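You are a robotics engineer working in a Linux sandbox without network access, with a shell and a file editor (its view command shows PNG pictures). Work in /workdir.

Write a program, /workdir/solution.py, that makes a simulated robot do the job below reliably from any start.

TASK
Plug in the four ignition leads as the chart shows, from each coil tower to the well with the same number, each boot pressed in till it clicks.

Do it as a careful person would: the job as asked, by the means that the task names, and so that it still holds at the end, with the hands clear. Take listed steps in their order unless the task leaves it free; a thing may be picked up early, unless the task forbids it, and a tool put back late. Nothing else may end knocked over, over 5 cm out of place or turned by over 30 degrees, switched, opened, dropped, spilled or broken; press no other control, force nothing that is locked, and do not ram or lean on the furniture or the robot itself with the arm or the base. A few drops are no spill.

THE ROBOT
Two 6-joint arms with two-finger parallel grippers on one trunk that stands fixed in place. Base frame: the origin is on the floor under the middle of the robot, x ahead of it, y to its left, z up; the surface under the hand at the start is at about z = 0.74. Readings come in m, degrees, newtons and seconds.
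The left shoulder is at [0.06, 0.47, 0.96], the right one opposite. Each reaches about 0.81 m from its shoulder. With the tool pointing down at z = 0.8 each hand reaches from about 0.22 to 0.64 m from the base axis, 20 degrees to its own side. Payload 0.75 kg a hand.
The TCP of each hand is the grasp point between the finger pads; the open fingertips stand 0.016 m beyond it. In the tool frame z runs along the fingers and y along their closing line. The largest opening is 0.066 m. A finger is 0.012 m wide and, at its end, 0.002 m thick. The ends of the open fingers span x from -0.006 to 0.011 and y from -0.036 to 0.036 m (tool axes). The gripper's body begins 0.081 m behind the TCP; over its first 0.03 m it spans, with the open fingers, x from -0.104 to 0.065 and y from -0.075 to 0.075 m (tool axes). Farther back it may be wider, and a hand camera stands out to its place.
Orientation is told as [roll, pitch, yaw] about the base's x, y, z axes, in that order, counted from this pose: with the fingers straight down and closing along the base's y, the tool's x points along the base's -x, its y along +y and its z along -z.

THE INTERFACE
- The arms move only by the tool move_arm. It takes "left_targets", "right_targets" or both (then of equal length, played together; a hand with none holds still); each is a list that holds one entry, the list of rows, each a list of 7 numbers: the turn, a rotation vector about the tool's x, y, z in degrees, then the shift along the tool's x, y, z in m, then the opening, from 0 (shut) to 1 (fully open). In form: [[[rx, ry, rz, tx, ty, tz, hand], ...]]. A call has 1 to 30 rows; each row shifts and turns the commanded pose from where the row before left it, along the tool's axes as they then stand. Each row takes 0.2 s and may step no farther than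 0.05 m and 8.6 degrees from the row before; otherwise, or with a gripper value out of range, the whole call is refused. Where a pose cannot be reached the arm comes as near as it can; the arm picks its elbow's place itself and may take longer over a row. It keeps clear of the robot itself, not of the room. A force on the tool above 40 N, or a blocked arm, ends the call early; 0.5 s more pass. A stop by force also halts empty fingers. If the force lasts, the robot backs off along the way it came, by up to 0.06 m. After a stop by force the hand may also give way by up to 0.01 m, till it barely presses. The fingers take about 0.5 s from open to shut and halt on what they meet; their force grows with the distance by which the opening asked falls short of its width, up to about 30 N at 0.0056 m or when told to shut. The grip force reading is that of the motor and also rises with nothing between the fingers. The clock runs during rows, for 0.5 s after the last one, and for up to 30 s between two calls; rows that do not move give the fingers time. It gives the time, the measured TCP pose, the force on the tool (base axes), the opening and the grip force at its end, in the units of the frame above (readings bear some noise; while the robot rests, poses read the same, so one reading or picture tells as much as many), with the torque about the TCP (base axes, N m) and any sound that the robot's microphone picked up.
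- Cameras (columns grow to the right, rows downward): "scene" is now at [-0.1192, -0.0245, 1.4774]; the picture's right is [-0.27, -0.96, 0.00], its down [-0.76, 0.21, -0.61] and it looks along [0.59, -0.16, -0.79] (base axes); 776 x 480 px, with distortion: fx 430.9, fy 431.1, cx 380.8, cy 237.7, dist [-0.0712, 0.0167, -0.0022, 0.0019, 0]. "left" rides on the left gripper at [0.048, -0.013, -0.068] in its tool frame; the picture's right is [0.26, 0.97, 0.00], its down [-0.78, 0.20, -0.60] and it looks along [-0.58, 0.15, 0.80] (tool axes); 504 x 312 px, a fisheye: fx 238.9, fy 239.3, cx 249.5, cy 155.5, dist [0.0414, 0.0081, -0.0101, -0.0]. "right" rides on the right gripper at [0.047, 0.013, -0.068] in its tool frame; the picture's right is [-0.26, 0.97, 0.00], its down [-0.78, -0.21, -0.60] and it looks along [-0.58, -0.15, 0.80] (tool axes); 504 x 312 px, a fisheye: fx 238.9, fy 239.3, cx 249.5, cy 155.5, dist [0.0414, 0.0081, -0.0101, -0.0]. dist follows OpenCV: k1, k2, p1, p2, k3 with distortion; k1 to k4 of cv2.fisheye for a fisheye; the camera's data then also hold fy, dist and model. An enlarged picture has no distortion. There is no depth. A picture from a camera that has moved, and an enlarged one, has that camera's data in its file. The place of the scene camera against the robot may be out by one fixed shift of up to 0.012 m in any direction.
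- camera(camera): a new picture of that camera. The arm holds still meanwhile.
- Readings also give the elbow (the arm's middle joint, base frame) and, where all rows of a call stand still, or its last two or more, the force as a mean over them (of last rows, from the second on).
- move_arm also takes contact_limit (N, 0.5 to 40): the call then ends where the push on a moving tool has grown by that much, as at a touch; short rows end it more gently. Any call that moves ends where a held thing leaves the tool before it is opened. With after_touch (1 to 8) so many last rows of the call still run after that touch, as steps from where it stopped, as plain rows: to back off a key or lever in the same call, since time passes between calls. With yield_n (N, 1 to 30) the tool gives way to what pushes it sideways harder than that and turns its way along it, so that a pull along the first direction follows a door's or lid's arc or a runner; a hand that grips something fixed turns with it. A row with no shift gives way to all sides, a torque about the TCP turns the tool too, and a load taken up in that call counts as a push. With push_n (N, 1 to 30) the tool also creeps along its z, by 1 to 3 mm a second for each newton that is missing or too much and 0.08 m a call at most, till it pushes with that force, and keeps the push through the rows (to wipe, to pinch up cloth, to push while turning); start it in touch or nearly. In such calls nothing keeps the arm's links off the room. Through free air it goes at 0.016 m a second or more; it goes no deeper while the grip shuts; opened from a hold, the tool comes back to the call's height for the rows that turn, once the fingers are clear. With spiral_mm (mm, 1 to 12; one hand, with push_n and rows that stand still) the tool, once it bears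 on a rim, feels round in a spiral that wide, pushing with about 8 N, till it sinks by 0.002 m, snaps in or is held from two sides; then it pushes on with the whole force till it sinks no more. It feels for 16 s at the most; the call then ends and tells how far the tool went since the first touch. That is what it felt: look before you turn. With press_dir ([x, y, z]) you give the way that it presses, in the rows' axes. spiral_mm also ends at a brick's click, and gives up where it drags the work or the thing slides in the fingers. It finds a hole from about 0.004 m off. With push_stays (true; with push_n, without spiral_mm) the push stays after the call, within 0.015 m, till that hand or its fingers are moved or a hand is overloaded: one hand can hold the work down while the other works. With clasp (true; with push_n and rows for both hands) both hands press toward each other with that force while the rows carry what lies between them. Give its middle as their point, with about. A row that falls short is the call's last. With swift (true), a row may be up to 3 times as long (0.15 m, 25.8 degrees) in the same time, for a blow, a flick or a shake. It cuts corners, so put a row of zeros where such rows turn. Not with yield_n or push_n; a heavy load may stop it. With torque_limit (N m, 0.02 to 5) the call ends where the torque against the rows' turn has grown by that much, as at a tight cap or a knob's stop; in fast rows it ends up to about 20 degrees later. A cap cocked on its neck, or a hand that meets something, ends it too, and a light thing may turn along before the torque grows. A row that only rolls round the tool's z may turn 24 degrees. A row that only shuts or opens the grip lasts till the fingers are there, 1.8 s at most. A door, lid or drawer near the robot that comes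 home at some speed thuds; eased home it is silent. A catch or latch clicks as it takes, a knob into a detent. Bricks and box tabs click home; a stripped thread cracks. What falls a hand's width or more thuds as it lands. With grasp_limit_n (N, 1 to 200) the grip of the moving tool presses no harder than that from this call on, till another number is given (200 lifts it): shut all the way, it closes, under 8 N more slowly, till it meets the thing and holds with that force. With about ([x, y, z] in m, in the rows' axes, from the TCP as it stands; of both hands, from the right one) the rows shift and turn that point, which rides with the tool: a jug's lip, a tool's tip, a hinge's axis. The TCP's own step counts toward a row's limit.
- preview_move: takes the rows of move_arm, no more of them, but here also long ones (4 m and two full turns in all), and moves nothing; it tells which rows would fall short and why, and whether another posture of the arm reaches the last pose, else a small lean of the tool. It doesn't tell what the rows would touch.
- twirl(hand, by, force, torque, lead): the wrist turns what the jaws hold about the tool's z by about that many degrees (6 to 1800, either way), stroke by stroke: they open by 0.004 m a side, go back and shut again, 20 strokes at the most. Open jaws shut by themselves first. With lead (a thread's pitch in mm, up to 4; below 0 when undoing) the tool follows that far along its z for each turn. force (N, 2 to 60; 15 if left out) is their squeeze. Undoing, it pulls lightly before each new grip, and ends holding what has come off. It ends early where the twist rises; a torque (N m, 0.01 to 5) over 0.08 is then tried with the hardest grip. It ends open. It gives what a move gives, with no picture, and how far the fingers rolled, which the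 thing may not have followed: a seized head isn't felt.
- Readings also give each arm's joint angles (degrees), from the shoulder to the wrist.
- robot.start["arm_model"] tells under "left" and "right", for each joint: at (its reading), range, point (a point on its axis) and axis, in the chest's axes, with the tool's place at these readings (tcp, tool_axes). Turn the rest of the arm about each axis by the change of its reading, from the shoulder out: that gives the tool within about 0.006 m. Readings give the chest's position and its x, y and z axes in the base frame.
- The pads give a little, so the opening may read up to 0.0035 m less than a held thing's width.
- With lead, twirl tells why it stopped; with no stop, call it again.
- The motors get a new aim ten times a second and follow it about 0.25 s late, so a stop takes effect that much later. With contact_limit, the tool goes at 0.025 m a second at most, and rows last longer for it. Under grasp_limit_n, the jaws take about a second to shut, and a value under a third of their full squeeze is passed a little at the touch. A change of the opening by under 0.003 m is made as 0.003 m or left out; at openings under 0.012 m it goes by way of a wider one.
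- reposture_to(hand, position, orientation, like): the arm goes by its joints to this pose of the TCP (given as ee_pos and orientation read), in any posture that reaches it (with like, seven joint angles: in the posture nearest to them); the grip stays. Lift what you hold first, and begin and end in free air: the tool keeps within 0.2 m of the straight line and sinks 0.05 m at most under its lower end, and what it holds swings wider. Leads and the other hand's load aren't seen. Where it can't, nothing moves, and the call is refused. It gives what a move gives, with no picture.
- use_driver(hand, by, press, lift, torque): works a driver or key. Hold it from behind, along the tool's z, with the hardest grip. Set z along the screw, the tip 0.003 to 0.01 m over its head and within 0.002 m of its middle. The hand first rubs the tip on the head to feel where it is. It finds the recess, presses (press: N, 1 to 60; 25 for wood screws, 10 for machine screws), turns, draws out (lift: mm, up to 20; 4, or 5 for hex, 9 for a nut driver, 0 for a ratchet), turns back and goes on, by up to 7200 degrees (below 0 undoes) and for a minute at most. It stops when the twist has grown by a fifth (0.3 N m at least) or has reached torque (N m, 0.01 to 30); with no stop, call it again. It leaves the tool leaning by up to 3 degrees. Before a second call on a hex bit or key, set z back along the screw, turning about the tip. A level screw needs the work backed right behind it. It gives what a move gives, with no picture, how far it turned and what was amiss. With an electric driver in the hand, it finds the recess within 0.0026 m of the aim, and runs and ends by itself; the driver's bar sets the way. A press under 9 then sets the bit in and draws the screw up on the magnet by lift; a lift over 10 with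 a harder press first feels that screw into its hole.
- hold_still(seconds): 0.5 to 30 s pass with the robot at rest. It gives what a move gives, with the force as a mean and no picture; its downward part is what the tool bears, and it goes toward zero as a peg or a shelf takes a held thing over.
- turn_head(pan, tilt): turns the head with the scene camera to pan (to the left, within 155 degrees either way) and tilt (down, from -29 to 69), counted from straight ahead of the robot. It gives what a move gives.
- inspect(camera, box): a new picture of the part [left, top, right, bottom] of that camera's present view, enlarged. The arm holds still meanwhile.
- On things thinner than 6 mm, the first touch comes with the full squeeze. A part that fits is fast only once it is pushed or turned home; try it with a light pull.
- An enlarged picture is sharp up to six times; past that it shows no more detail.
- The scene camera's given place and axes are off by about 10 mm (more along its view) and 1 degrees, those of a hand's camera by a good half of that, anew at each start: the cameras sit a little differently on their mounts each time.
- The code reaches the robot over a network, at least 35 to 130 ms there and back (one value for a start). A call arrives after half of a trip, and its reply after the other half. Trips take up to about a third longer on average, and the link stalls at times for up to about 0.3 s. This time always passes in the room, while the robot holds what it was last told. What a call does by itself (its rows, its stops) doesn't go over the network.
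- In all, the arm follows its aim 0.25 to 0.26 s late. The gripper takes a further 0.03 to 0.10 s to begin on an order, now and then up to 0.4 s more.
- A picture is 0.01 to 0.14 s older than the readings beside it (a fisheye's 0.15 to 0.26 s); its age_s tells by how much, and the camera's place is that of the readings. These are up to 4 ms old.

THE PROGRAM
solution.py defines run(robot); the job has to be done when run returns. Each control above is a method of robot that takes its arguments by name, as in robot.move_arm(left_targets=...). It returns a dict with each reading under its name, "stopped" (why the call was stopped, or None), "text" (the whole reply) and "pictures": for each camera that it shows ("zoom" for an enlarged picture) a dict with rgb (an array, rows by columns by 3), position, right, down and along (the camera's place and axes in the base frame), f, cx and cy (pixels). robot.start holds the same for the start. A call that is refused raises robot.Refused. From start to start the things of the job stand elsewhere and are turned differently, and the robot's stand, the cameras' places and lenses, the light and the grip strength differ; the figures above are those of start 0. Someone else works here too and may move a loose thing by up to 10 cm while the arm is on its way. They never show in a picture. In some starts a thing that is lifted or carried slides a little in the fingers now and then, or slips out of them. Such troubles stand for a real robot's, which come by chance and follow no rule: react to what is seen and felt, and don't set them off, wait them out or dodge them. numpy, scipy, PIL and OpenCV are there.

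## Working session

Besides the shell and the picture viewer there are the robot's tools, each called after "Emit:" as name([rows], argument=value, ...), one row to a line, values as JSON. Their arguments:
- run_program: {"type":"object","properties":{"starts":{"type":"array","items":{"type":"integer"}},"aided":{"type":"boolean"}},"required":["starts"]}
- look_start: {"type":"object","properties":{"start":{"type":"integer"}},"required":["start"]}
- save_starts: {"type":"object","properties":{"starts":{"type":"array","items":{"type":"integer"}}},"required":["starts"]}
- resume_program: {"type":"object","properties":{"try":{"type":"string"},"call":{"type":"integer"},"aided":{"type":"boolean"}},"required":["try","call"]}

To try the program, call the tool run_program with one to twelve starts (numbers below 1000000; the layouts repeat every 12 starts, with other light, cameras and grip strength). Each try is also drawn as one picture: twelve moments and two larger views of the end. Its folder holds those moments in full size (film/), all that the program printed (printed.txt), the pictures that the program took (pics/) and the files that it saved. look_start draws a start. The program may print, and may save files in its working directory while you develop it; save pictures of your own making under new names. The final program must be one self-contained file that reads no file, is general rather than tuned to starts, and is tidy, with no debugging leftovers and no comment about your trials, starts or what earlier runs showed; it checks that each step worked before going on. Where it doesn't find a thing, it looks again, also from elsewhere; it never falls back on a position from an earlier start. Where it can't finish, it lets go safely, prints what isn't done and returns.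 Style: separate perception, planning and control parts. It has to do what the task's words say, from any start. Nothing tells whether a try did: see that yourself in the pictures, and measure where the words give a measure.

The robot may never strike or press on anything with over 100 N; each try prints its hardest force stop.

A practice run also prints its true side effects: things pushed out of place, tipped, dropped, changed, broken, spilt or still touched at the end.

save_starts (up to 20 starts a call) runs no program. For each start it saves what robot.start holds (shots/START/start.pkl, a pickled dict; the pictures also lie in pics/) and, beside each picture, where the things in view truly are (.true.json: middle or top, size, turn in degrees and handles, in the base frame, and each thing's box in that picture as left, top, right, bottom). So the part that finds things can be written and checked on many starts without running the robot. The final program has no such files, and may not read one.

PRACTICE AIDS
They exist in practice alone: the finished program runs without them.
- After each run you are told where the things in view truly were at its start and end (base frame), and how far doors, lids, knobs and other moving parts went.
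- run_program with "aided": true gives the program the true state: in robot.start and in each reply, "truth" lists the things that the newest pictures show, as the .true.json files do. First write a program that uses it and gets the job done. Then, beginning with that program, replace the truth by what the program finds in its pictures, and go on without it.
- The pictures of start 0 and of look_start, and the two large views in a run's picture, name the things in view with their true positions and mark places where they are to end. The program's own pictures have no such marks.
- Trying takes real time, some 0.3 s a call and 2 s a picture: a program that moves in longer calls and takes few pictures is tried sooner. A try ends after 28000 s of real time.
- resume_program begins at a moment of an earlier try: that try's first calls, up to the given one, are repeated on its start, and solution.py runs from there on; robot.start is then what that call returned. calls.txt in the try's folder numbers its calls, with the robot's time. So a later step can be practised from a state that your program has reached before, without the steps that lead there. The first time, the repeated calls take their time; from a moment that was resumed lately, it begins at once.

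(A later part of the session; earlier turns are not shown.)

```bash
cd /workdir && wc -l src/*.py && cat dev/build.sh && cat src/p7_job.py
```

```text
   83 src/p0_geometry.py
  226 src/p1_fit.py
  148 src/p2_models.py
  186 src/p3_find.py
  195 src/p4_plan.py
  199 src/p6_control.py
  514 src/p7_job.py
 1551 total
#!/bin/bash
cd /workdir; if [ "$1" = final ]; then cat src/p*.py > solution.py; else cat src/p*.py dev/extra.py dev/shim.py > solution.py; fi; python3 -m py_compile solution.py
# ======================================================================================
# Control: looking
# ======================================================================================

def park(link, *arms):
    link.travel({arm: pose(TOOL_DOWN, [0.28, 0.38 * arm.side, 1.10]) for arm in arms}, 0.045)


def calibrate_camera(arm):
    """Measures where the hand's camera sits, from its view of the fingers against the table."""
    best = None
    for x, y in ((0.32, 0.30), (0.36, 0.38), (0.30, 0.24)):
        arm.travel(pose(TOOL_DOWN, [x, y * arm.side, 0.95]), 0.045)
        view = arm.link.picture(arm.name)
        fit = fit_fingers(view, arm.tool, arm.width)
        if best is None or fit.support > best:
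            best, arm.mount = fit.support, inverse(fit.pose) @ arm.tool
        if best > 0.66:
            return
    if best < 0.45:
        raise Setback(f"the {arm.name} camera does not show the fingers")


def measure_hold(arm, sure=False):
    """Measures how the boot sits in the fingers; gives the picture."""
    view = arm.picture()
    fit = held_boot(view, arm.kind, arm.tool, arm.width, arm.hold, sure)
    if sure and fit.support < arm.kind.support:
        fit = min(fit, held_boot(view, arm.kind, arm.tool, arm.width, arm.hold), key=lambda f: f.cost)
    arm.holds_well = fit.support > 0.3
    if arm.holds_well:
        arm.hold = fit.pose
        slant, along, across = hold_errors(arm.kind, arm.hold)
        arm.holds_well = (-14 if arm.kind is BLACK else -24) < slant < 20 and -0.009 < along < 0.011 and abs(across) < 0.008
    return view


class Workplace:
    """The table and the engine as the scene camera shows them."""

    def __init__(self, link):
        self.link, self.correction = link, np.eye(4)
        self.seated = {}                # the kind and the tip's place of the boot in each filled socket
        for pan, tilt in ((0, 50), (-10, 55), (10, 46)):
            self.look(pan, tilt)
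            rough = find_engine(self.overview).pose
            view = self.close_up(apply(rough, PLATE), 25)
            fit = fit_engine(view, rough, 1, 0.01)
            self.well_numbers = read_numbers(view, fit.pose, WELL_LABELS, WELL_LABEL_HALF, True)
            self.tower_numbers = read_numbers(view, fit.pose, TOWER_LABELS, TOWER_LABEL_HALF, False)
            if fit.support > 0.45 and self.well_numbers and self.tower_numbers:
                break
        else:
            raise Setback("the engine and its numbers are not made out")
        fix = scene_correction(view, fit.pose)
        self.engine = fix @ fit.pose
        self.correction = fix
        self.overview.pose = fix @ self.overview.pose

    def look(self, pan, tilt):
        self.link.call("turn_head", pan=pan, tilt=tilt)
        self.overview = self.link.picture("scene")
        self.overview.pose = self.correction @ self.overview.pose

    def close_up(self, points, margin=0):
        pixels = self.overview.project(points)
        view = self.link.picture("scene", np.r_[np.maximum(pixels.min(0) - margin, 0),
                                                np.minimum(pixels.max(0) + margin, self.overview.size - 1)])
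        view.pose = self.correction @ view.pose
        return view

    def sight_engine(self, arm, view, guess, degrees, metres):
        """The engine's pose in the frame of an arm's readings."""
        hidden, seated = arm.cover(view), list(self.seated.values())
        fit = fit_engine(view, guess, degrees, metres, hidden, seated)
        if fit.support < 0.5 and metres < 0.01:
            fit = min(fit, fit_engine(view, guess, 2.5, 0.01, hidden, seated), key=lambda f: f.cost)
        if fit.support < 0.35:
            raise Setback(f"the {arm.name} camera does not make out the engine")
        return fit.pose

    def views_of_table(self, side):
        """Yields pictures of the table: of that side first, then of the rest, then from the hands."""
        for s, near, far in ((side, 0.02, 0.56), (-side, 0.02, 0.56), (side, -0.25, 0.25)):
            yield self.close_up([(x, self.engine[1, 3] + s * y, TABLE) for x in (0.24, 0.72) for y in (near, far)]), None
        for arm in (self.link.arms[side], self.link.arms[-side]):
            for x, y in ((0.28, 0.42), (0.45, 0.42), (0.45, 0.25), (0.26, 0.15)):
                arm.travel(pose(TOOL_DOWN, [x, y * arm.side, 1.0]))
                view = arm.picture()
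                yield view, arm.cover(view)
            park(self.link, arm)


# ======================================================================================
# Control: taking a lead in both hands
# ======================================================================================

def grip(arm, kind, hold):
    arm.set_opening(0)
    if not 0.45 < arm.width / (2 * kind.radius) < 1.05:
        arm.set_opening(0.04)
        raise Setback(f"the fingers did not close on the {kind.name} boot")
    arm.kind, arm.hold = kind, hold


def pick(arm, kind, boot, engine):
    """Takes a boot off the table, following it with the hand's camera, and lifts the lead."""
    def plan():
        slant, grasp = plan_pick(arm.kinematics, kind, boot, engine)
        if grasp is None:
            raise Setback(f"the {kind.name} boot lies out of reach")
        return slant, grasp

    arm.opening, height = 0.04, 0.08
    slant, grasp = plan()
    arm.travel(within_reach(arm.kinematics, shifted(grasp, UP * 0.22)), 0.045)
    for _ in range(6):
        arm.reach(shifted(grasp, UP * height), tolerance=0.004)
        view, before = arm.picture(), boot
        seen = lying_boots(view, kind, before[2, 3] - kind.radius, lambda p: norm(p - before[:3, 3]) < 0.2,
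                           arm.cover(view), 0.01)
        if not seen:
            raise Setback(f"the {kind.name} boot is not where it was")
        boot = min(seen, key=lambda b: norm(b[:3, 3] - before[:3, 3]))
        slant, grasp = plan()
        off = norm(flat(boot[:3, 3] - before[:3, 3]))
        if height < 0.05 and off < 0.012:
            break
        height = 0.025 if off < 0.04 else 0.08
    else:
        raise Setback(f"the {kind.name} boot is not made out clearly")
    arm.opening = 2 * kind.radius + 0.012
    arm.reach(shifted(grasp, UP * 0.016), 0.01, 0.002)
    arm.glide(shifted(grasp, UP * -0.004), 0.002, contact_limit=8)
    arm.bear_down(3)
    grip(arm, kind, nominal_hold(kind, slant))
    measure_hold(arm)
    arm.move_by(UP * 0.08)
    arm.travel(within_reach(arm.kinematics, shifted(arm.tool, UP * 0.2)))


def offer(giver, taker, engine):
    """Holds the lead up so that its other boot hangs free; gives where that boot should hang."""
    tool, hanging = plan_offer(giver.side, giver.hold, engine)
    if taker.kind:
        stand = plan_stand(taker.kind, hanging, compass(-taker.side * 72), 0)
        giver.link.travel({giver: tool, taker: stand})
        taker.release(0.06)
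        taker.move_by(-stand[:3, 2] * 0.06)
    else:
        giver.travel(shifted(tool, EY * giver.side * 0.2 + UP * 0.02))
        giver.travel(tool)
    return hanging


def locate_hanging(arm, kind, expected):
    """The pose of a hanging boot, looked for from one side after another."""
    arm.opening = arm.FULL_OPENING
    arm.travel(shifted(plan_stand(kind, expected, compass(-arm.side * 72), 0.2, 15), UP * 0.04), 0.045)
    for degrees, back, steeper in ((75, 0.14, 20), (95, 0.15, 15), (55, 0.16, 32), (75, 0.2, 10)):
        arm.travel(plan_stand(kind, expected, compass(-arm.side * degrees), back, steeper))
        arm.link.wait(1.5)
        view = arm.picture()
        boot = hanging_boot(view, kind, expected, 0.09, arm.cover(view))
        if boot is not None:
            return boot
    raise Setback(f"the hanging {kind.name} boot is not seen")


def follow_hanging(arm, kind, boot, within):
    """The pose of a hanging boot close before the fingers."""
    view = arm.picture()
    seen = track_boot(view, kind, boot, within, arm.cover(view))
    if seen is None:
        seen = hanging_boot(view, kind, boot, 0.04, arm.cover(view))
    if seen is None:
        raise Setback(f"the hanging {kind.name} boot is lost from view")
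    return seen


def take_hanging(arm, kind, expected):
    """Takes a hanging boot; comes in flatter where the hand pushes it away by its cable."""
    heading = compass(-arm.side * 72)
    boot = locate_hanging(arm, kind, expected)
    arm.opening = 0.055
    arm.travel(plan_stand(kind, boot, heading, 0.07))
    boot = follow_hanging(arm, kind, boot, 0.02)
    steeper = -2
    arm.reach(plan_stand(kind, boot, heading, 0.025, steeper), 0.015)
    boot = follow_hanging(arm, kind, boot, 0.01)
    for _ in range(6):
        arm.reach(plan_stand(kind, boot, heading, 0, steeper), 0.008, 0.002)
        seen = follow_hanging(arm, kind, boot, 0.008)
        slant, along, across = hold_errors(kind, inverse(arm.tool) @ seen)
        if abs(across) < 0.005 and -0.004 < along < 0.006:
            grip(arm, kind, nominal_hold(kind, slant, along, across))
            measure_hold(arm)
            return
        if across > 0.005 and steeper > -12:
            steeper -= 4
            arm.reach(plan_stand(kind, boot, heading, 0.005, steeper), 0.008)
            arm.link.wait(3)
        else:
            boot = seen
    raise Setback(f"the hanging {kind.name} boot does not come between the fingers")


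# ======================================================================================
# Control: plugging
# ======================================================================================

class Socket:
    """A well or a tower, with the boot that goes into it and the arm that serves it."""

    FIRST_LOOKS = ((0.055, 0.04, 45), (0.05, 0.05, 58), (0.1, 0.04, 35))       # back, up, pitch
    AIMS = ((0, 0), (-1.7, 0), (1.7, 0), (0, 2), (0, -2), (-3.4, 0), (3.4, 0))  # mm ahead and aside

    def __init__(self, name, place, kind, arm, workplace):
        self.name, self.place, self.kind, self.arm, self.workplace = name, place, kind, arm, workplace
        self.heading = None             # the way the fingers point at this socket

    @property
    def plugged(self):
        return self in self.workplace.seated

    def over(self, engine, back, up, pitch=0):
        """The tool's pose that has the boot's tip so far before and above the opening.

        The boot is upright, unless the fingers have to point down by at least some pitch.
        """
        hold = self.arm.hold if self.arm.kind else nominal_hold(self.kind)
        tip = apply(engine, self.place) + UP * up - self.heading * back
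        steeper = max(pitch - SLANT[self.kind] - hold_errors(self.kind, hold)[0], 0)
        return tipped(tool_pose(hold, tip, engine[:3, 2], self.heading), self.heading, steeper, tip)

    def sight(self, engine, degrees, metres):
        """Measures the hold, if there is one, and the engine's pose in one picture."""
        arm = self.arm
        view = measure_hold(arm, sure=metres < 0.005) if arm.kind else arm.picture()
        if arm.kind and not arm.holds_well:
            raise Setback(f"the {self.kind.name} boot has slid in the fingers")
        return self.workplace.sight_engine(arm, view, engine, degrees, metres)

    def first_sight(self):
        """Finds the engine with the hand's camera, from one stand after another."""
        for look in self.FIRST_LOOKS:
            self.arm.reach(self.over(self.workplace.engine, *look))
            try:
                return self.sight(self.workplace.engine, 3, 0.014)
            except Setback:
                if look is self.FIRST_LOOKS[-1] or self.arm.kind and not self.arm.holds_well:
                    raise

    def line_up(self, engine):
        """Sets the boot upright just over the opening; gives the engine's pose as seen from there."""
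        arm = self.arm
        for _ in range(4):
            arm.reach(self.over(engine, 0, 0.016))
            height = 0.010 if self.kind is BLACK else 0.007
            arm.move_by(UP * (apply(engine, self.place)[2] + height - arm.boot[2, 3]), 0.003)
            arm.trim(arm.hold[:3, 3], apply(engine, self.place))
            engine = self.sight(engine, 0.5, 0.002)
            off = arm.boot[:3, 3] - apply(engine, self.place)
            if angle(arm.boot[:3, 2], engine[:3, 2]) < 3 and norm(flat(off)) < 0.004:
                break
        return engine

    def enter(self, aim):
        """Lowers the tip, keeping it over the aim, till it is in the opening or meets something."""
        arm = self.arm
        for _ in range(20):
            if -0.001 < arm.boot[2, 3] - aim[2] < 0.006:
                arm.trim(arm.hold[:3, 3], aim)
            arm.move_by(UP * -0.002, 0.001)
            if arm.boot[2, 3] < aim[2] - 0.003 or arm.push > 7:
                return

    def press(self, rim, clicks, deepest, hardest):
        """Pushes harder and harder till a click is heard or that depth is reached; gives the depth."""
        arm = self.arm
        for _ in range(30):
            depth = rim - arm.boot[2, 3]
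            limit = hardest if depth > 0.005 else 16
            if arm.link.clicks > clicks or depth > deepest:
                break
            if arm.push > limit:
                arm.link.wait(1.5)
                if rim - arm.boot[2, 3] < depth + 0.001:
                    break
            else:
                arm.bear_down(min(arm.push + 5, limit + 2))
        arm.ease_off()
        return depth

    def grip_anew(self, higher):
        """Takes a boot that stands in its socket so that the hand stays clear of the engine."""
        arm, boot = self.arm, self.arm.boot
        arm.set_opening(2 * self.kind.radius + 0.006)
        arm.reach(tool_pose(nominal_hold(self.kind, 2, higher), boot[:3, 3], boot[:3, 2], self.heading), 0.003, 0.002)
        grip(arm, self.kind, inverse(arm.tool) @ boot)

    def seat(self, rim, clicks):
        """Presses a boot home whose tip is at the opening; tells whether it clicked."""
        kind, free = self.kind, free_depth(self.kind, self.arm.hold)
        deepest = np.inf if free > kind.seat else np.clip(free - 0.003, kind.seat * 0.55, kind.seat * 0.7)
        for hardest, higher in ((32, 0.002), (35, 0.005), (37, None)):
            depth = self.press(rim, clicks, deepest, hardest)
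            if self.arm.link.clicks > clicks or depth < kind.seat * 0.5 or higher is None:
                return self.arm.link.clicks > clicks
            self.grip_anew(higher)
            deepest = np.inf

    def plug(self):
        arm, clicks = self.arm, self.arm.link.clicks
        engine = self.first_sight()
        arm.reach(self.over(engine, 0.025, 0.02, 30))
        engine = self.sight(engine, 1, 0.004)
        for ahead, aside in np.array(self.AIMS) / 1000:
            engine = self.line_up(engine)
            opening = apply(engine, self.place)
            self.enter(opening + self.heading * (ahead - self.kind.bias) + np.cross(UP, self.heading) * aside)
            if self.seat(opening[2], clicks):
                self.workplace.seated[self] = self.kind, self.place - UP * self.kind.seat
                return self.leave()
            self.draw_out(opening[2])
        raise Setback(f"the {self.kind.name} boot did not click into {self.name}")

    def draw_out(self, rim):
        arm = self.arm
        for _ in range(20):
            if arm.boot[2, 3] > rim + 0.006 and arm.push > -5:
                return
            arm.bear_down(max(arm.push - 4, -34))
        arm.ease_off()
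        raise Setback(f"the {self.kind.name} boot does not come out of {self.name}")

    def leave(self):
        arm = self.arm
        arm.release(2 * self.kind.radius + 0.012)
        arm.move_by(-self.heading * 0.04 + UP * 0.02, 0.015)
        arm.move_by(-self.heading * 0.06 + UP * 0.06)
        park(arm.link, arm)

    def unplug(self):
        """Takes the boot out again, to get hold of its lead."""
        arm, seat = self.arm, self.kind.seat
        arm.opening = 0.045
        arm.travel(within_reach(arm.kinematics, self.over(self.workplace.engine, 0.14, 0.16)))
        engine = self.first_sight()
        for back, up, degrees, metres in ((0.05, 0.03 - seat, 1.5, 0.005), (0.02, 0.008 - seat, 0.7, 0.003)):
            arm.reach(self.over(engine, back, up))
            engine = self.sight(engine, degrees, metres)
        arm.reach(self.over(engine, 0, 0.002 - seat), 0.008, 0.002)
        grip(arm, self.kind, inverse(arm.tool) @ engine @ pose(p=self.place - UP * seat))
        self.draw_out(apply(engine, self.place)[2])
        del self.workplace.seated[self]
        arm.move_by(UP * 0.03)
        arm.hold = nominal_hold(self.kind)
        measure_hold(arm)


# ======================================================================================
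# Control: the job
# ======================================================================================

def on_table(points):
    return (points[:, 0] > 0.2) & (points[:, 0] < 0.75) & (np.abs(points[:, 1]) < 0.7)


class Job:
    ATTEMPTS = 8

    def __init__(self, robot):
        self.link = Link(robot)
        self.workplace = self.engine = None
        self.cylinders = []             # (well, tower) in the order of work
        self.missed = []                # where picks have failed

    def prepare(self):
        arms = self.link.arms
        park(self.link, *arms.values())
        self.workplace = Workplace(self.link)
        self.engine = self.workplace.engine
        for arm in arms.values():
            calibrate_camera(arm)
            park(self.link, arm)
        leads = []
        for number, place in zip(self.workplace.well_numbers, WELLS):
            side, tower = (1 if place[1] > 0 else -1), TOWERS[self.workplace.tower_numbers.index(number)]
            leads.append((Socket(f"well {number}", place, BLACK, arms[side], self.workplace),
                          Socket(f"tower {number}", tower, GREY, arms[-side], self.workplace)))
        self.cylinders, headings = plan_order(leads, self.engine)
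        for socket, heading in headings.items():
            socket.heading = heading

    def pick_lead(self, well, tower):
        """Picks up a loose lead by whichever of its boots the hand that will plug it takes best."""
        options = []
        for count, (view, hidden) in enumerate(self.workplace.views_of_table(tower.arm.side)):
            for socket in (tower, well):
                arm, kind = socket.arm, socket.kind
                for boot in lying_boots(view, kind, TABLE, on_table, hidden, 0.002 if hidden is None else 0.01):
                    slant = plan_pick(arm.kinematics, kind, boot, self.engine)[0]
                    if slant is not None:
                        misses = sum(norm(at - boot[:3, 3]) < 0.02 for at in self.missed)
                        cost = boot[0, 3] - slant / 50 + 0.4 * (kind is BLACK) + 0.4 * misses
                        options.append((cost, len(options), arm, kind, boot))
            if options and (count >= 2 or min(options)[0] < 0.8):
                break
        else:
            raise Setback("no loose lead is seen within reach")
        _, _, arm, kind, boot = min(options)
        park(self.link, *self.link.arms.values())
        self.missed.append(boot[:3, 3])
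        pick(arm, kind, boot, self.engine)
        self.missed.clear()

    def take_lead(self, well, tower):
        """Gets each boot of a lead well into the hand that will plug it."""
        if well.plugged:
            well.unplug()
            self.lift_hands()
        if not (well.arm.kind or tower.arm.kind):
            self.pick_lead(well, tower)
        for _ in range(4):
            taker, giver = sorted((well, tower), key=lambda s: (s.arm.kind is not None, s.arm.holds_well))
            if taker.arm.kind and taker.arm.holds_well:
                return
            take_hanging(taker.arm, taker.kind, offer(giver.arm, taker.arm, self.engine))
        raise Setback("the boots do not sit well in the fingers")

    def carry(self, well, tower):
        """Brings the black boot before its well, with the grey one waiting above its tower."""
        black, grey = well.arm, tower.arm
        self.link.travel({arm: pose(arm.tool[:3, :3], flat(arm.tool[:3, 3]) + UP * 1.04 + EY * arm.side * 0.02)
                          for arm in (black, grey)})
        waiting = tower.over(self.engine, 0.05, 0.2)
        self.link.travel({grey: within_reach(grey.kinematics, waiting),
                          black: within_reach(black.kinematics, well.over(self.engine, 0.06, 0.18))})
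        self.link.travel({black: well.over(self.engine, *well.FIRST_LOOKS[0]), grey: tower.over(self.engine, 0.05, 0.065, 42)})
        measure_hold(grey)
        if not grey.holds_well:
            raise Setback("the grey boot has slid in the fingers")

    def fit_lead(self, well, tower):
        if not (well.plugged and tower.arm.kind and tower.arm.holds_well):
            self.take_lead(well, tower)
            self.carry(well, tower)
            well.plug()
        tower.plug()

    def lift_hands(self, height=1.0):
        """Takes the hands that hold something up and clear of the engine, together."""
        goals = {arm: within_reach(arm.kinematics, shifted(arm.tool, UP * max(height - arm.tool[2, 3], 0)))
                 for arm in self.link.arms.values() if arm.kind}
        if goals:
            self.link.travel(goals, 0.02)

    def withdraw(self):
        """Parks the empty hands."""
        for arm in self.link.arms.values():
            if not arm.kind:
                arm.release(max(arm.opening, 0.035))
                if arm.tool[2, 3] < 1.05:
                    arm.move_by(UP * 0.03 - arm.tool[:3, 2] * 0.1)
                park(self.link, arm)

    def recover(self, well):
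        """After a setback: parks empty hands and lifts the others clear."""
        self.link.wait(1.5)
        self.link.check_grips()
        self.withdraw()
        self.lift_hands(0.93 if well.plugged else 1.0)
        for arm in self.link.arms.values():
            if arm.kind:
                measure_hold(arm)

    def work_on(self, well, tower):
        shaken = False
        for _ in range(self.ATTEMPTS):
            try:
                if shaken:
                    self.recover(well)
                if not tower.plugged:
                    self.fit_lead(well, tower)
                return
            except Setback as setback:
                print(f"{well.name}: {setback}")
                shaken = True

    def put_down(self):
        """Sets what the hands hold on the table before the engine, and takes them clear."""
        holding = [arm for arm in self.link.arms.values() if arm.kind]
        if holding:
            self.lift_hands()
            for height in (0.22, 0.03):
                self.link.travel({arm: tool_pose(arm.hold, apply(self.engine, [-0.17, 0.05 * arm.side, height]),
                                                 UP, compass(-arm.side * 72)) for arm in holding}, 0.02)
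        for arm in holding:
            arm.move_by(UP * -0.05, 0.004, contact_limit=8)
        for arm in holding:
            arm.release(0.045)
        self.withdraw()

    def run(self):
        self.prepare()
        for well, tower in self.cylinders:
            self.work_on(well, tower)
            if not tower.plugged:
                self.put_down()


def run(robot):
    Job(robot).run()
```

```bash
cd /workdir && cat src/p0_geometry.py src/p4_plan.py src/p6_control.py
```

```text
"""Plugs four ignition leads from the coil towers into the wells with the same number.

For each lead one hand picks the grey boot off the table and holds it up, and the other hand
takes the hanging black boot. Each boot is then measured in the fingers and against the engine
with the hand's camera, set over its socket and pressed in until the snap is heard.
"""
import itertools
from collections import namedtuple

import cv2
import numpy as np
from scipy.spatial.transform import Rotation

# ======================================================================================
# Geometry
# ======================================================================================

TABLE = 0.74
EX, EY, UP = np.eye(3)


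def norm(v):
    return np.linalg.norm(v, axis=-1)


def unit(v):
    v = np.asarray(v, float)
    return v / (norm(v)[..., None] + 1e-12)


def flat(v):
    return np.asarray(v, float) * [1, 1, 0]


def wrap(degrees):
    return (degrees + 180) % 360 - 180


def angle(a, b):
    return np.degrees(np.arccos(np.clip(unit(a) @ unit(b), -1, 1)))


def turn(vector):
    """Rotation matrix of a rotation vector in degrees."""
    return cv2.Rodrigues(np.radians(np.asarray(vector, float)))[0]


def turn_of(R):
    """Rotation vector, in degrees, of a rotation matrix."""
    return Rotation.from_matrix(R).as_rotvec(degrees=True)


def frame(z, x):
    """Rotation whose third axis is z and whose first axis is as near to x as can be."""
    z = unit(z)
    y = unit(np.cross(z, x))
    return np.column_stack([np.cross(y, z), y, z])


def pose(R=np.eye(3), p=(0, 0, 0)):
    T = np.eye(4)
    T[:3, :3], T[:3, 3] = R, p
    return T


def inverse(T):
    return pose(T[:3, :3].T, -T[:3, :3].T @ T[:3, 3])


def apply(T, points):
    return np.asarray(points, float) @ T[:3, :3].T + T[:3, 3]


def shifted(T, shift):
    return pose(T[:3, :3], T[:3, 3] + shift)


def nudge(x, about=(0, 0, 0)):
    """Small motion: a turn x[:3] (degrees) about a point, then a shift x[3:6]."""
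    R = turn(x[:3])
    return pose(R, about - R @ about + x[3:6])


# ======================================================================================
# Planning
# ======================================================================================

SLANT = {GREY: 35, BLACK: 30}               # degrees by which the fingers lean toward a held boot's tip
PINCH = np.array([0.004, 0, 0.007])         # where a boot's axis crosses the pads, in the tool's frame
TOOL_DOWN = np.diag([-1.0, 1, -1])
HAND_POINTS = np.array([(x, s * y, z) for s in (1, 0, -1) for x, y, z in (
    (0, 0.022, 0.016), (0, 0.04, -0.03), (0, 0.075, -0.081), (0.065, 0.03, -0.07), (-0.104, 0.03, -0.081))])


class Kinematics:
    """One arm's chain: base yaw, shoulder, elbow and a three-joint wrist. side is 1 left, -1 right."""

    UPPER, FORE, HAND, CRANK = 0.3059, 0.30, 0.1997, 11.31
    LIMITS = np.array([(-175, 175), (-104, 70), (2, 178), (-175, 175), (-105, 126), (-175, 175)])
    TO_TOOL = np.array([[0, 0, 1], [0, 1, 0], [-1, 0, 0]])

    def __init__(self, side):
        self.side, self.shoulder = side, np.array([0.06, 0.47 * side, 0.96])

    def forward(self, q):
        base = turn(UP * -self.side * q[0])
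        fore = base @ turn(EY * (q[1] + q[2] - 90))
        wrist = self.shoulder + base @ turn(EY * (q[1] + self.CRANK)) @ UP * self.UPPER + fore[:, 0] * self.FORE
        R = fore @ turn(EX * -self.side * q[3]) @ turn(EY * q[4]) @ turn(EX * -self.side * q[5]) @ self.TO_TOOL
        return pose(R, wrist + R[:, 2] * self.HAND)

    def jacobian(self, q, point=(0, 0, 0)):
        """Shift of a point of the tool and the tool's turn in radians, per degree of each joint."""
        T = self.forward(q)
        moved = [self.forward(q + 0.01 * e) for e in np.eye(6)]
        return np.array([np.r_[apply(M, point) - apply(T, point), np.radians(turn_of(M[:3, :3] @ T[:3, :3].T))]
                         for M in moved]).T / 0.01

    def solutions(self, T):
        wrist = T[:3, 3] - self.HAND * T[:3, 2] - self.shoulder
        span = norm(wrist)
        if span >= self.UPPER + self.FORE:
            return []
        heading, rise = np.degrees([np.arctan2(wrist[1], wrist[0]), np.arcsin(wrist[2] / span)])
        upper, fore = (np.degrees(np.arccos(np.clip((a * a + span * span - b * b) / (2 * a * span), -1, 1)))
                       for a, b in ((self.UPPER, self.FORE), (self.FORE, self.UPPER)))
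        lift, pitch = 90 - rise - upper - self.CRANK, fore - rise
        M = (turn(UP * heading) @ turn(EY * pitch)).T @ T[:3, :3] @ self.TO_TOOL.T
        roll, bend, twist = np.degrees([np.arctan2(M[1, 0], -M[2, 0]), np.arccos(np.clip(M[0, 0], -1, 1)),
                                        np.arctan2(M[0, 1], M[0, 2])])
        return [np.array([-self.side * heading, lift, pitch + 90 - lift, wrap(flip - self.side * roll),
                          -bend if flip else bend, wrap(flip - self.side * twist)]) for flip in (0, 180)]

    def margin(self, q):
        """Degrees to the nearest joint limit; the wrist's rolls need more room than the rest."""
        return (np.minimum(q - self.LIMITS[:, 0], self.LIMITS[:, 1] - q) * [1, 1, 1, 0.3, 1, 0.3]).min()

    def posture(self, T, near):
        """The joint angles for a pose, preferring those near others and away from the limits."""
        fitting = [q for q in self.solutions(T) if self.margin(q) > 0]
        return min(fitting, default=None,
                   key=lambda q: np.abs(q - near).sum() + 8 * np.maximum(np.abs(q[[3, 5]]) - 130, 0).sum())

    def route(self, start, goal, share):
        """A pose between two postures: the tool goes straight while the wrist's joints turn evenly."""
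        q = start + (goal - start) * share
        bend = (start[4] + goal[4]) / 2
        least = max(abs(bend) * np.cos(np.radians(goal[3] - start[3]) / 2), min(abs(bend), 22))
        q[4] -= (bend - np.sign(bend) * least) * np.sin(np.pi * share)
        place = between(self.forward(start), self.forward(goal), share)[:3, 3]
        for _ in range(4):
            J = self.jacobian(q)[:3, :3]
            q[:3] += np.linalg.solve(J.T @ J + 1e-7 * np.eye(3), J.T @ (place - self.forward(q)[:3, 3]))
        return self.forward(q)

    def room(self, T):
        """Degrees of room that the joints have at a pose; below 0 if it is out of reach."""
        return max((self.margin(q) for q in self.solutions(T)), default=-30)

    def bend(self, T):
        """How far the wrist is from stretched, where it moves badly."""
        return max((q[4] for q in self.solutions(T)), default=0)


def nominal_hold(kind, slant=0, along=0, across=0):
    """A boot's pose in the tool's frame when it is held as intended, or with these errors."""
    axis = -turn(EY * -(SLANT[kind] + slant)) @ EX
    return pose(frame(axis, np.cross(EY, axis)), PINCH - axis * (kind.grip + along) + np.cross(EY, axis) * across)


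def hold_errors(kind, hold):
    """How a hold differs from the intended one: in slant, along the boot and along the fingers."""
    axis, offset = hold[:3, 2], PINCH - hold[:3, 3]
    return (np.degrees(np.arcsin(-axis[2])) - SLANT[kind], offset @ axis - kind.grip,
            offset @ unit(np.cross(axis, EY)))


def free_depth(kind, hold):
    """How deep a held boot goes into its socket before the fingertips or the camera meet the engine."""
    fingertip, camera = apply(inverse(hold), [(0.010, 0, 0.016), (0.065, 0, -0.068)])[:, 2]
    return min(fingertip - 0.0015, camera + (0.007 if kind is BLACK else 0.022))


def tool_pose(hold, tip, axis, heading):
    """The tool's pose that puts a held boot's tip and axis there, the fingers pointing along heading."""
    R = frame(axis, heading) @ frame(hold[:3, 2], UP).T
    return pose(R, tip - R @ hold[:3, 3])


def compass(degrees):
    return turn(UP * degrees) @ EX


def hand_clearance(points, at, heading):
    """Room, seen from above, between upright boots at these points and a hand that holds one."""
    offsets = flat(np.reshape(points, (-1, 3)) - at)
    back, aside = -offsets @ heading, np.abs(offsets @ np.cross(UP, heading))
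    stations = np.arange(-0.01, 0.14, 0.005)
    half_width = np.interp(stations, [-0.01, 0.01, 0.035, 0.07], [0.014, 0.022, 0.042, 0.08])
    return np.hypot(back[:, None] - stations, np.maximum(aside[:, None] - half_width, 0)).min(initial=1)


def plan_heading(kinematics, kind, socket, occupied):
    """The way the fingers should point to plug a boot in, with the cost of that choice."""
    options = []
    for degrees in range(10, 95, 5):
        heading = compass(-kinematics.side * degrees)
        seated = tool_pose(nominal_hold(kind), socket - UP * kind.seat, UP, heading)
        cost = (abs(degrees - 68) / 40 + max(9 - kinematics.room(seated), 0) ** 2 / 8
                + max(28 - kinematics.bend(seated), 0) ** 2 / 60
                + max(0.025 - hand_clearance(occupied, socket, heading), 0) ** 2 * 2e4)
        options.append((cost, degrees))
    cost, degrees = min(options)
    return compass(-kinematics.side * degrees), cost


def plan_order(leads, engine):
    """The order of the leads, as (well, tower) pairs, that leaves the hands most room, with their headings."""
    plans = []
    for order in itertools.permutations(leads):
        sockets = [socket for lead in order for socket in lead]
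        places = [apply(engine, socket.place) for socket in sockets]
        headings, costs = zip(*(plan_heading(socket.arm.kinematics, socket.kind, places[i], places[:i])
                                for i, socket in enumerate(sockets)))
        plans.append((sum(costs), order, dict(zip(sockets, headings))))
    return min(plans, key=lambda plan: plan[0])[1:]


def engine_clearance(engine, points):
    local = apply(inverse(engine), points)
    return min(norm(np.maximum(np.maximum(low - local, local - high), 0)).min() for low, high in ENGINE_BOXES)


def plan_pick(kinematics, kind, boot, engine):
    """The least change of slant with which a lying boot can be taken, and the tool's pose for it."""
    for slant in range(0, -50, -5):
        grasp = tool_pose(nominal_hold(kind, slant), boot[:3, 3], boot[:3, 2], -UP)
        if (min(kinematics.room(grasp), kinematics.room(shifted(grasp, UP * 0.08))) > 4
                and engine_clearance(engine, apply(grasp, HAND_POINTS)) > 0.012):
            return slant, grasp
    return None, None


def plan_offer(side, hold, engine):
    """The tool's pose that lets a lead's free boot hang before the engine, and where it should hang."""
    heading = compass(-side * 72)
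    lean = turn(np.cross(UP, heading) * 30)
    at = np.array([engine[0, 3] - 0.16, 0.11 * side, 1.06])
    hanging = pose(frame(UP + 0.2 * heading, EX), at + heading * 0.09 - EX * 0.04 - UP * 0.195)
    offer = tool_pose(hold, at, lean @ UP, lean @ heading)
    return pose(offer[:3, :3], at), hanging


def tipped(T, heading, degrees, about):
    """The tool's pose turned about a point so that it looks down more steeply."""
    return nudge(np.r_[np.cross(UP, heading) * degrees, 0, 0, 0], about) @ T


def plan_stand(kind, boot, heading, back, steeper=0):
    """The tool's pose so far back from taking an upright boot, looking down on it more steeply."""
    grasp = tool_pose(nominal_hold(kind), boot[:3, 3], boot[:3, 2], heading)
    return tipped(shifted(grasp, -unit(grasp[:3, 2] + heading) * back), heading, steeper, apply(grasp, PINCH))


def between(A, B, share):
    """The pose that far along the straight way from A to B."""
    return pose(A[:3, :3] @ turn(turn_of(A[:3, :3].T @ B[:3, :3]) * share), A[:3, 3] + (B[:3, 3] - A[:3, 3]) * share)


def within_reach(kinematics, T, room=8):
    """The pose, drawn toward the shoulder as far as the joints need."""
    for _ in range(20):
        if kinematics.room(T) > room or norm(T[:3, 3] - kinematics.HAND * T[:3, 2] - kinematics.shoulder) < 0.5:
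            break
        T = shifted(T, unit(flat(kinematics.shoulder - T[:3, 3])) * 0.01)
    return T


# ======================================================================================
# Control: the robot and its arms
# ======================================================================================

class Setback(Exception):
    """A step did not work out."""


class Link:
    """Passes calls to the robot; keeps its latest readings and counts the clicks that it hears."""

    def __init__(self, robot):
        self.robot, self.readings, self.clicks = robot, dict(robot.start), 0
        self.arms = {side: Arm(self, side) for side in (1, -1)}

    def call(self, name, **arguments):
        try:
            reply = getattr(self.robot, name)(**arguments)
        except self.robot.Refused as refusal:
            raise Setback(f"{name} was refused: {refusal}") from None
        self.readings.update(reply)
        self.clicks += any(sound in str(reply.get("heard")) for sound in ("snap", "click"))
        return reply

    def wait(self, seconds):
        self.call("hold_still", seconds=seconds)

    def picture(self, camera, box=None):
        if box is None:
            return View(self.call("camera", camera=camera)["pictures"][camera])
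        return View(self.call("inspect", camera=camera, box=[int(b) for b in box])["pictures"]["zoom"])

    def play(self, rows, **limits):
        """Plays each arm's rows together; tells whether they ran to their end."""
        for first in range(0, len(next(iter(rows.values()))), 30):
            targets = {arm.name + "_targets": [part[first:first + 30]] for arm, part in rows.items()}
            if self.call("move_arm", **targets, **limits)["stopped"]:
                return False
        return True

    def follow(self, paths, step, **limits):
        """Moves arms together along paths, functions from 0..1 to poses, starting and ending gently."""
        length = 0
        for path in paths.values():
            poses = [path(s) for s in np.linspace(0, 1, 13)]
            steps = [inverse(A) @ B for A, B in zip(poses, poses[1:])]
            length = max(length, *(12 * max(norm(S[:3, 3]) / step, norm(turn_of(S[:3, :3])) / 7) for S in steps))
        speeds = np.ones(int(length) + 1)
        speeds = np.r_[0.25, 0.5, 0.75, speeds[1:], 0.75, 0.5, 0.25] if length > 2 else speeds
        shares = np.cumsum(speeds) / speeds.sum()
        return self.play({arm: arm.rows([path(s) for s in shares], path(0)) for arm, path in paths.items()}, **limits)

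    def travel(self, goals, step=0.035):
        """Takes arms through free air to their goals."""
        for _ in range(3):
            done = self.follow({arm: arm.route(T) for arm, T in goals.items()}, step)
            self.check_grips()
            short = [arm for arm, T in goals.items() if norm(arm.tool[:3, 3] - T[:3, 3]) > 0.04]
            if not done:
                break
            if not short:
                return
        raise Setback("an arm was held up on its way")

    def check_grips(self):
        for arm in self.arms.values():
            if arm.kind and arm.width < 0.0025:
                kind, arm.kind = arm.kind, None
                raise Setback(f"the {kind.name} boot slipped out of the {arm.name} hand")


class Arm:
    """One arm. Its poses are in the frame of its own readings, which is a little off the true one."""

    FULL_OPENING = 0.066
    STIFFNESS = np.array([4.4, 4.4, 4.6, 0.9, 1.4, 0.6])      # N m per degree of each joint

    def __init__(self, link, side):
        self.link, self.side, self.name = link, side, "left" if side > 0 else "right"
        self.kinematics = Kinematics(side)
        self.opening = self.FULL_OPENING
        self.mount = np.eye(4)          # moves the camera from its given to its measured place
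        self.kind = self.hold = None    # the held boot and its pose in the tool's frame
        self.holds_well = False

    def reading(self, name):
        return self.link.readings[f"{self.name}_{name}"]

    @property
    def tool(self):
        R = Rotation.from_euler("xyz", self.reading("orientation"), degrees=True).as_matrix()
        return pose(R @ TOOL_DOWN, self.reading("ee_pos"))

    @property
    def joints(self):
        return np.delete(self.reading("joint angles"), 2)

    @property
    def wrench(self):
        return np.r_[self.reading("contact_force"), self.reading("ft_torque")]

    @property
    def push(self):
        """The force with which the hand presses down."""
        return self.wrench[2]

    @property
    def width(self):
        return self.reading("gripper_width")

    @property
    def boot(self):
        return self.tool @ self.hold

    def picture(self):
        view = self.link.picture(self.name)
        view.pose = self.tool @ self.mount @ inverse(self.tool) @ view.pose
        return view

    def cover(self, view):
        """A test of which points the fingers and a held boot hide from the camera."""
        to_tool, width, kind, hold = inverse(self.tool), self.width, self.kind, self.hold
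        eye = apply(to_tool, view.pose[:3, 3])

        def hidden(points):
            local = apply(to_tool, points)
            covered = behind_fingers(eye, local, width)
            if kind:
                covered |= kind.hides(apply(inverse(hold), eye), apply(inverse(hold), local))
            return covered
        return hidden

    def rows(self, poses, start):
        rows, last = [], start
        for T in poses:
            step, last = inverse(last) @ T, T
            rows.append([*map(float, np.r_[turn_of(step[:3, :3]), step[:3, 3]]), self.opening / self.FULL_OPENING])
        return rows

    def route(self, T):
        start, goal = self.joints, self.kinematics.posture(T, self.joints)
        if goal is None:
            raise Setback(f"a pose is out of the {self.name} arm's reach")
        return lambda share: self.kinematics.route(start, goal, share)

    def travel(self, T, step=0.035):
        self.link.travel({self: T}, step)

    def glide(self, T, step=0.03, **limits):
        """Goes along a straight line; tells whether nothing stopped it."""
        start = self.tool
        return self.link.follow({self: lambda share: between(start, T, share)}, step, **limits)

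    def move_by(self, shift, step=0.03, **limits):
        return self.glide(shifted(self.tool, shift), step, **limits)

    def reach(self, T, step=0.02, tolerance=0.003):
        """Goes straight to a pose and makes up for what the soft joints fall short."""
        for _ in range(3):
            done = self.glide(T, step)
            self.link.check_grips()
            if not done:
                raise Setback(f"the {self.name} arm met something")
            if norm(self.tool[:3, 3] - T[:3, 3]) < tolerance:
                break

    def set_opening(self, opening):
        self.opening = opening
        self.link.play({self: self.rows([self.tool] * 3, self.tool)})

    def release(self, opening):
        self.kind, self.holds_well = None, False
        self.set_opening(opening)

    def turn_joints(self, change):
        start = self.joints
        self.link.follow({self: lambda share: self.kinematics.forward(start + change * share)}, 0.012)

    def trim(self, point, goal, tolerance=0.0005):
        """Brings a point of the tool over a goal by the wrist alone, whose joints stick the least."""
        for _ in range(5):
            error = (goal - apply(self.tool, point))[:2]
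            if norm(error) < tolerance:
                break
            J = self.kinematics.jacobian(self.joints, point)[:, 3:]
            change = np.linalg.lstsq(np.vstack([J[:2], 0.02 * J[3:]]), np.r_[error, 0, 0, 0], rcond=None)[0]
            self.turn_joints(np.r_[0, 0, 0, change * min(1, 3 / norm(change))])

    def bear_down(self, force):
        """Changes the push to about this force straight down and lets side loads go."""
        wrench = self.wrench
        surplus = np.r_[0.6 * wrench[:2], wrench[2] - force, 0.3 * wrench[3:]]
        self.turn_joints(np.degrees(self.kinematics.jacobian(self.joints).T @ surplus) / self.STIFFNESS)

    def ease_off(self):
        for share in (0.4, 0.3, 0):
            self.bear_down(self.push * share)
```

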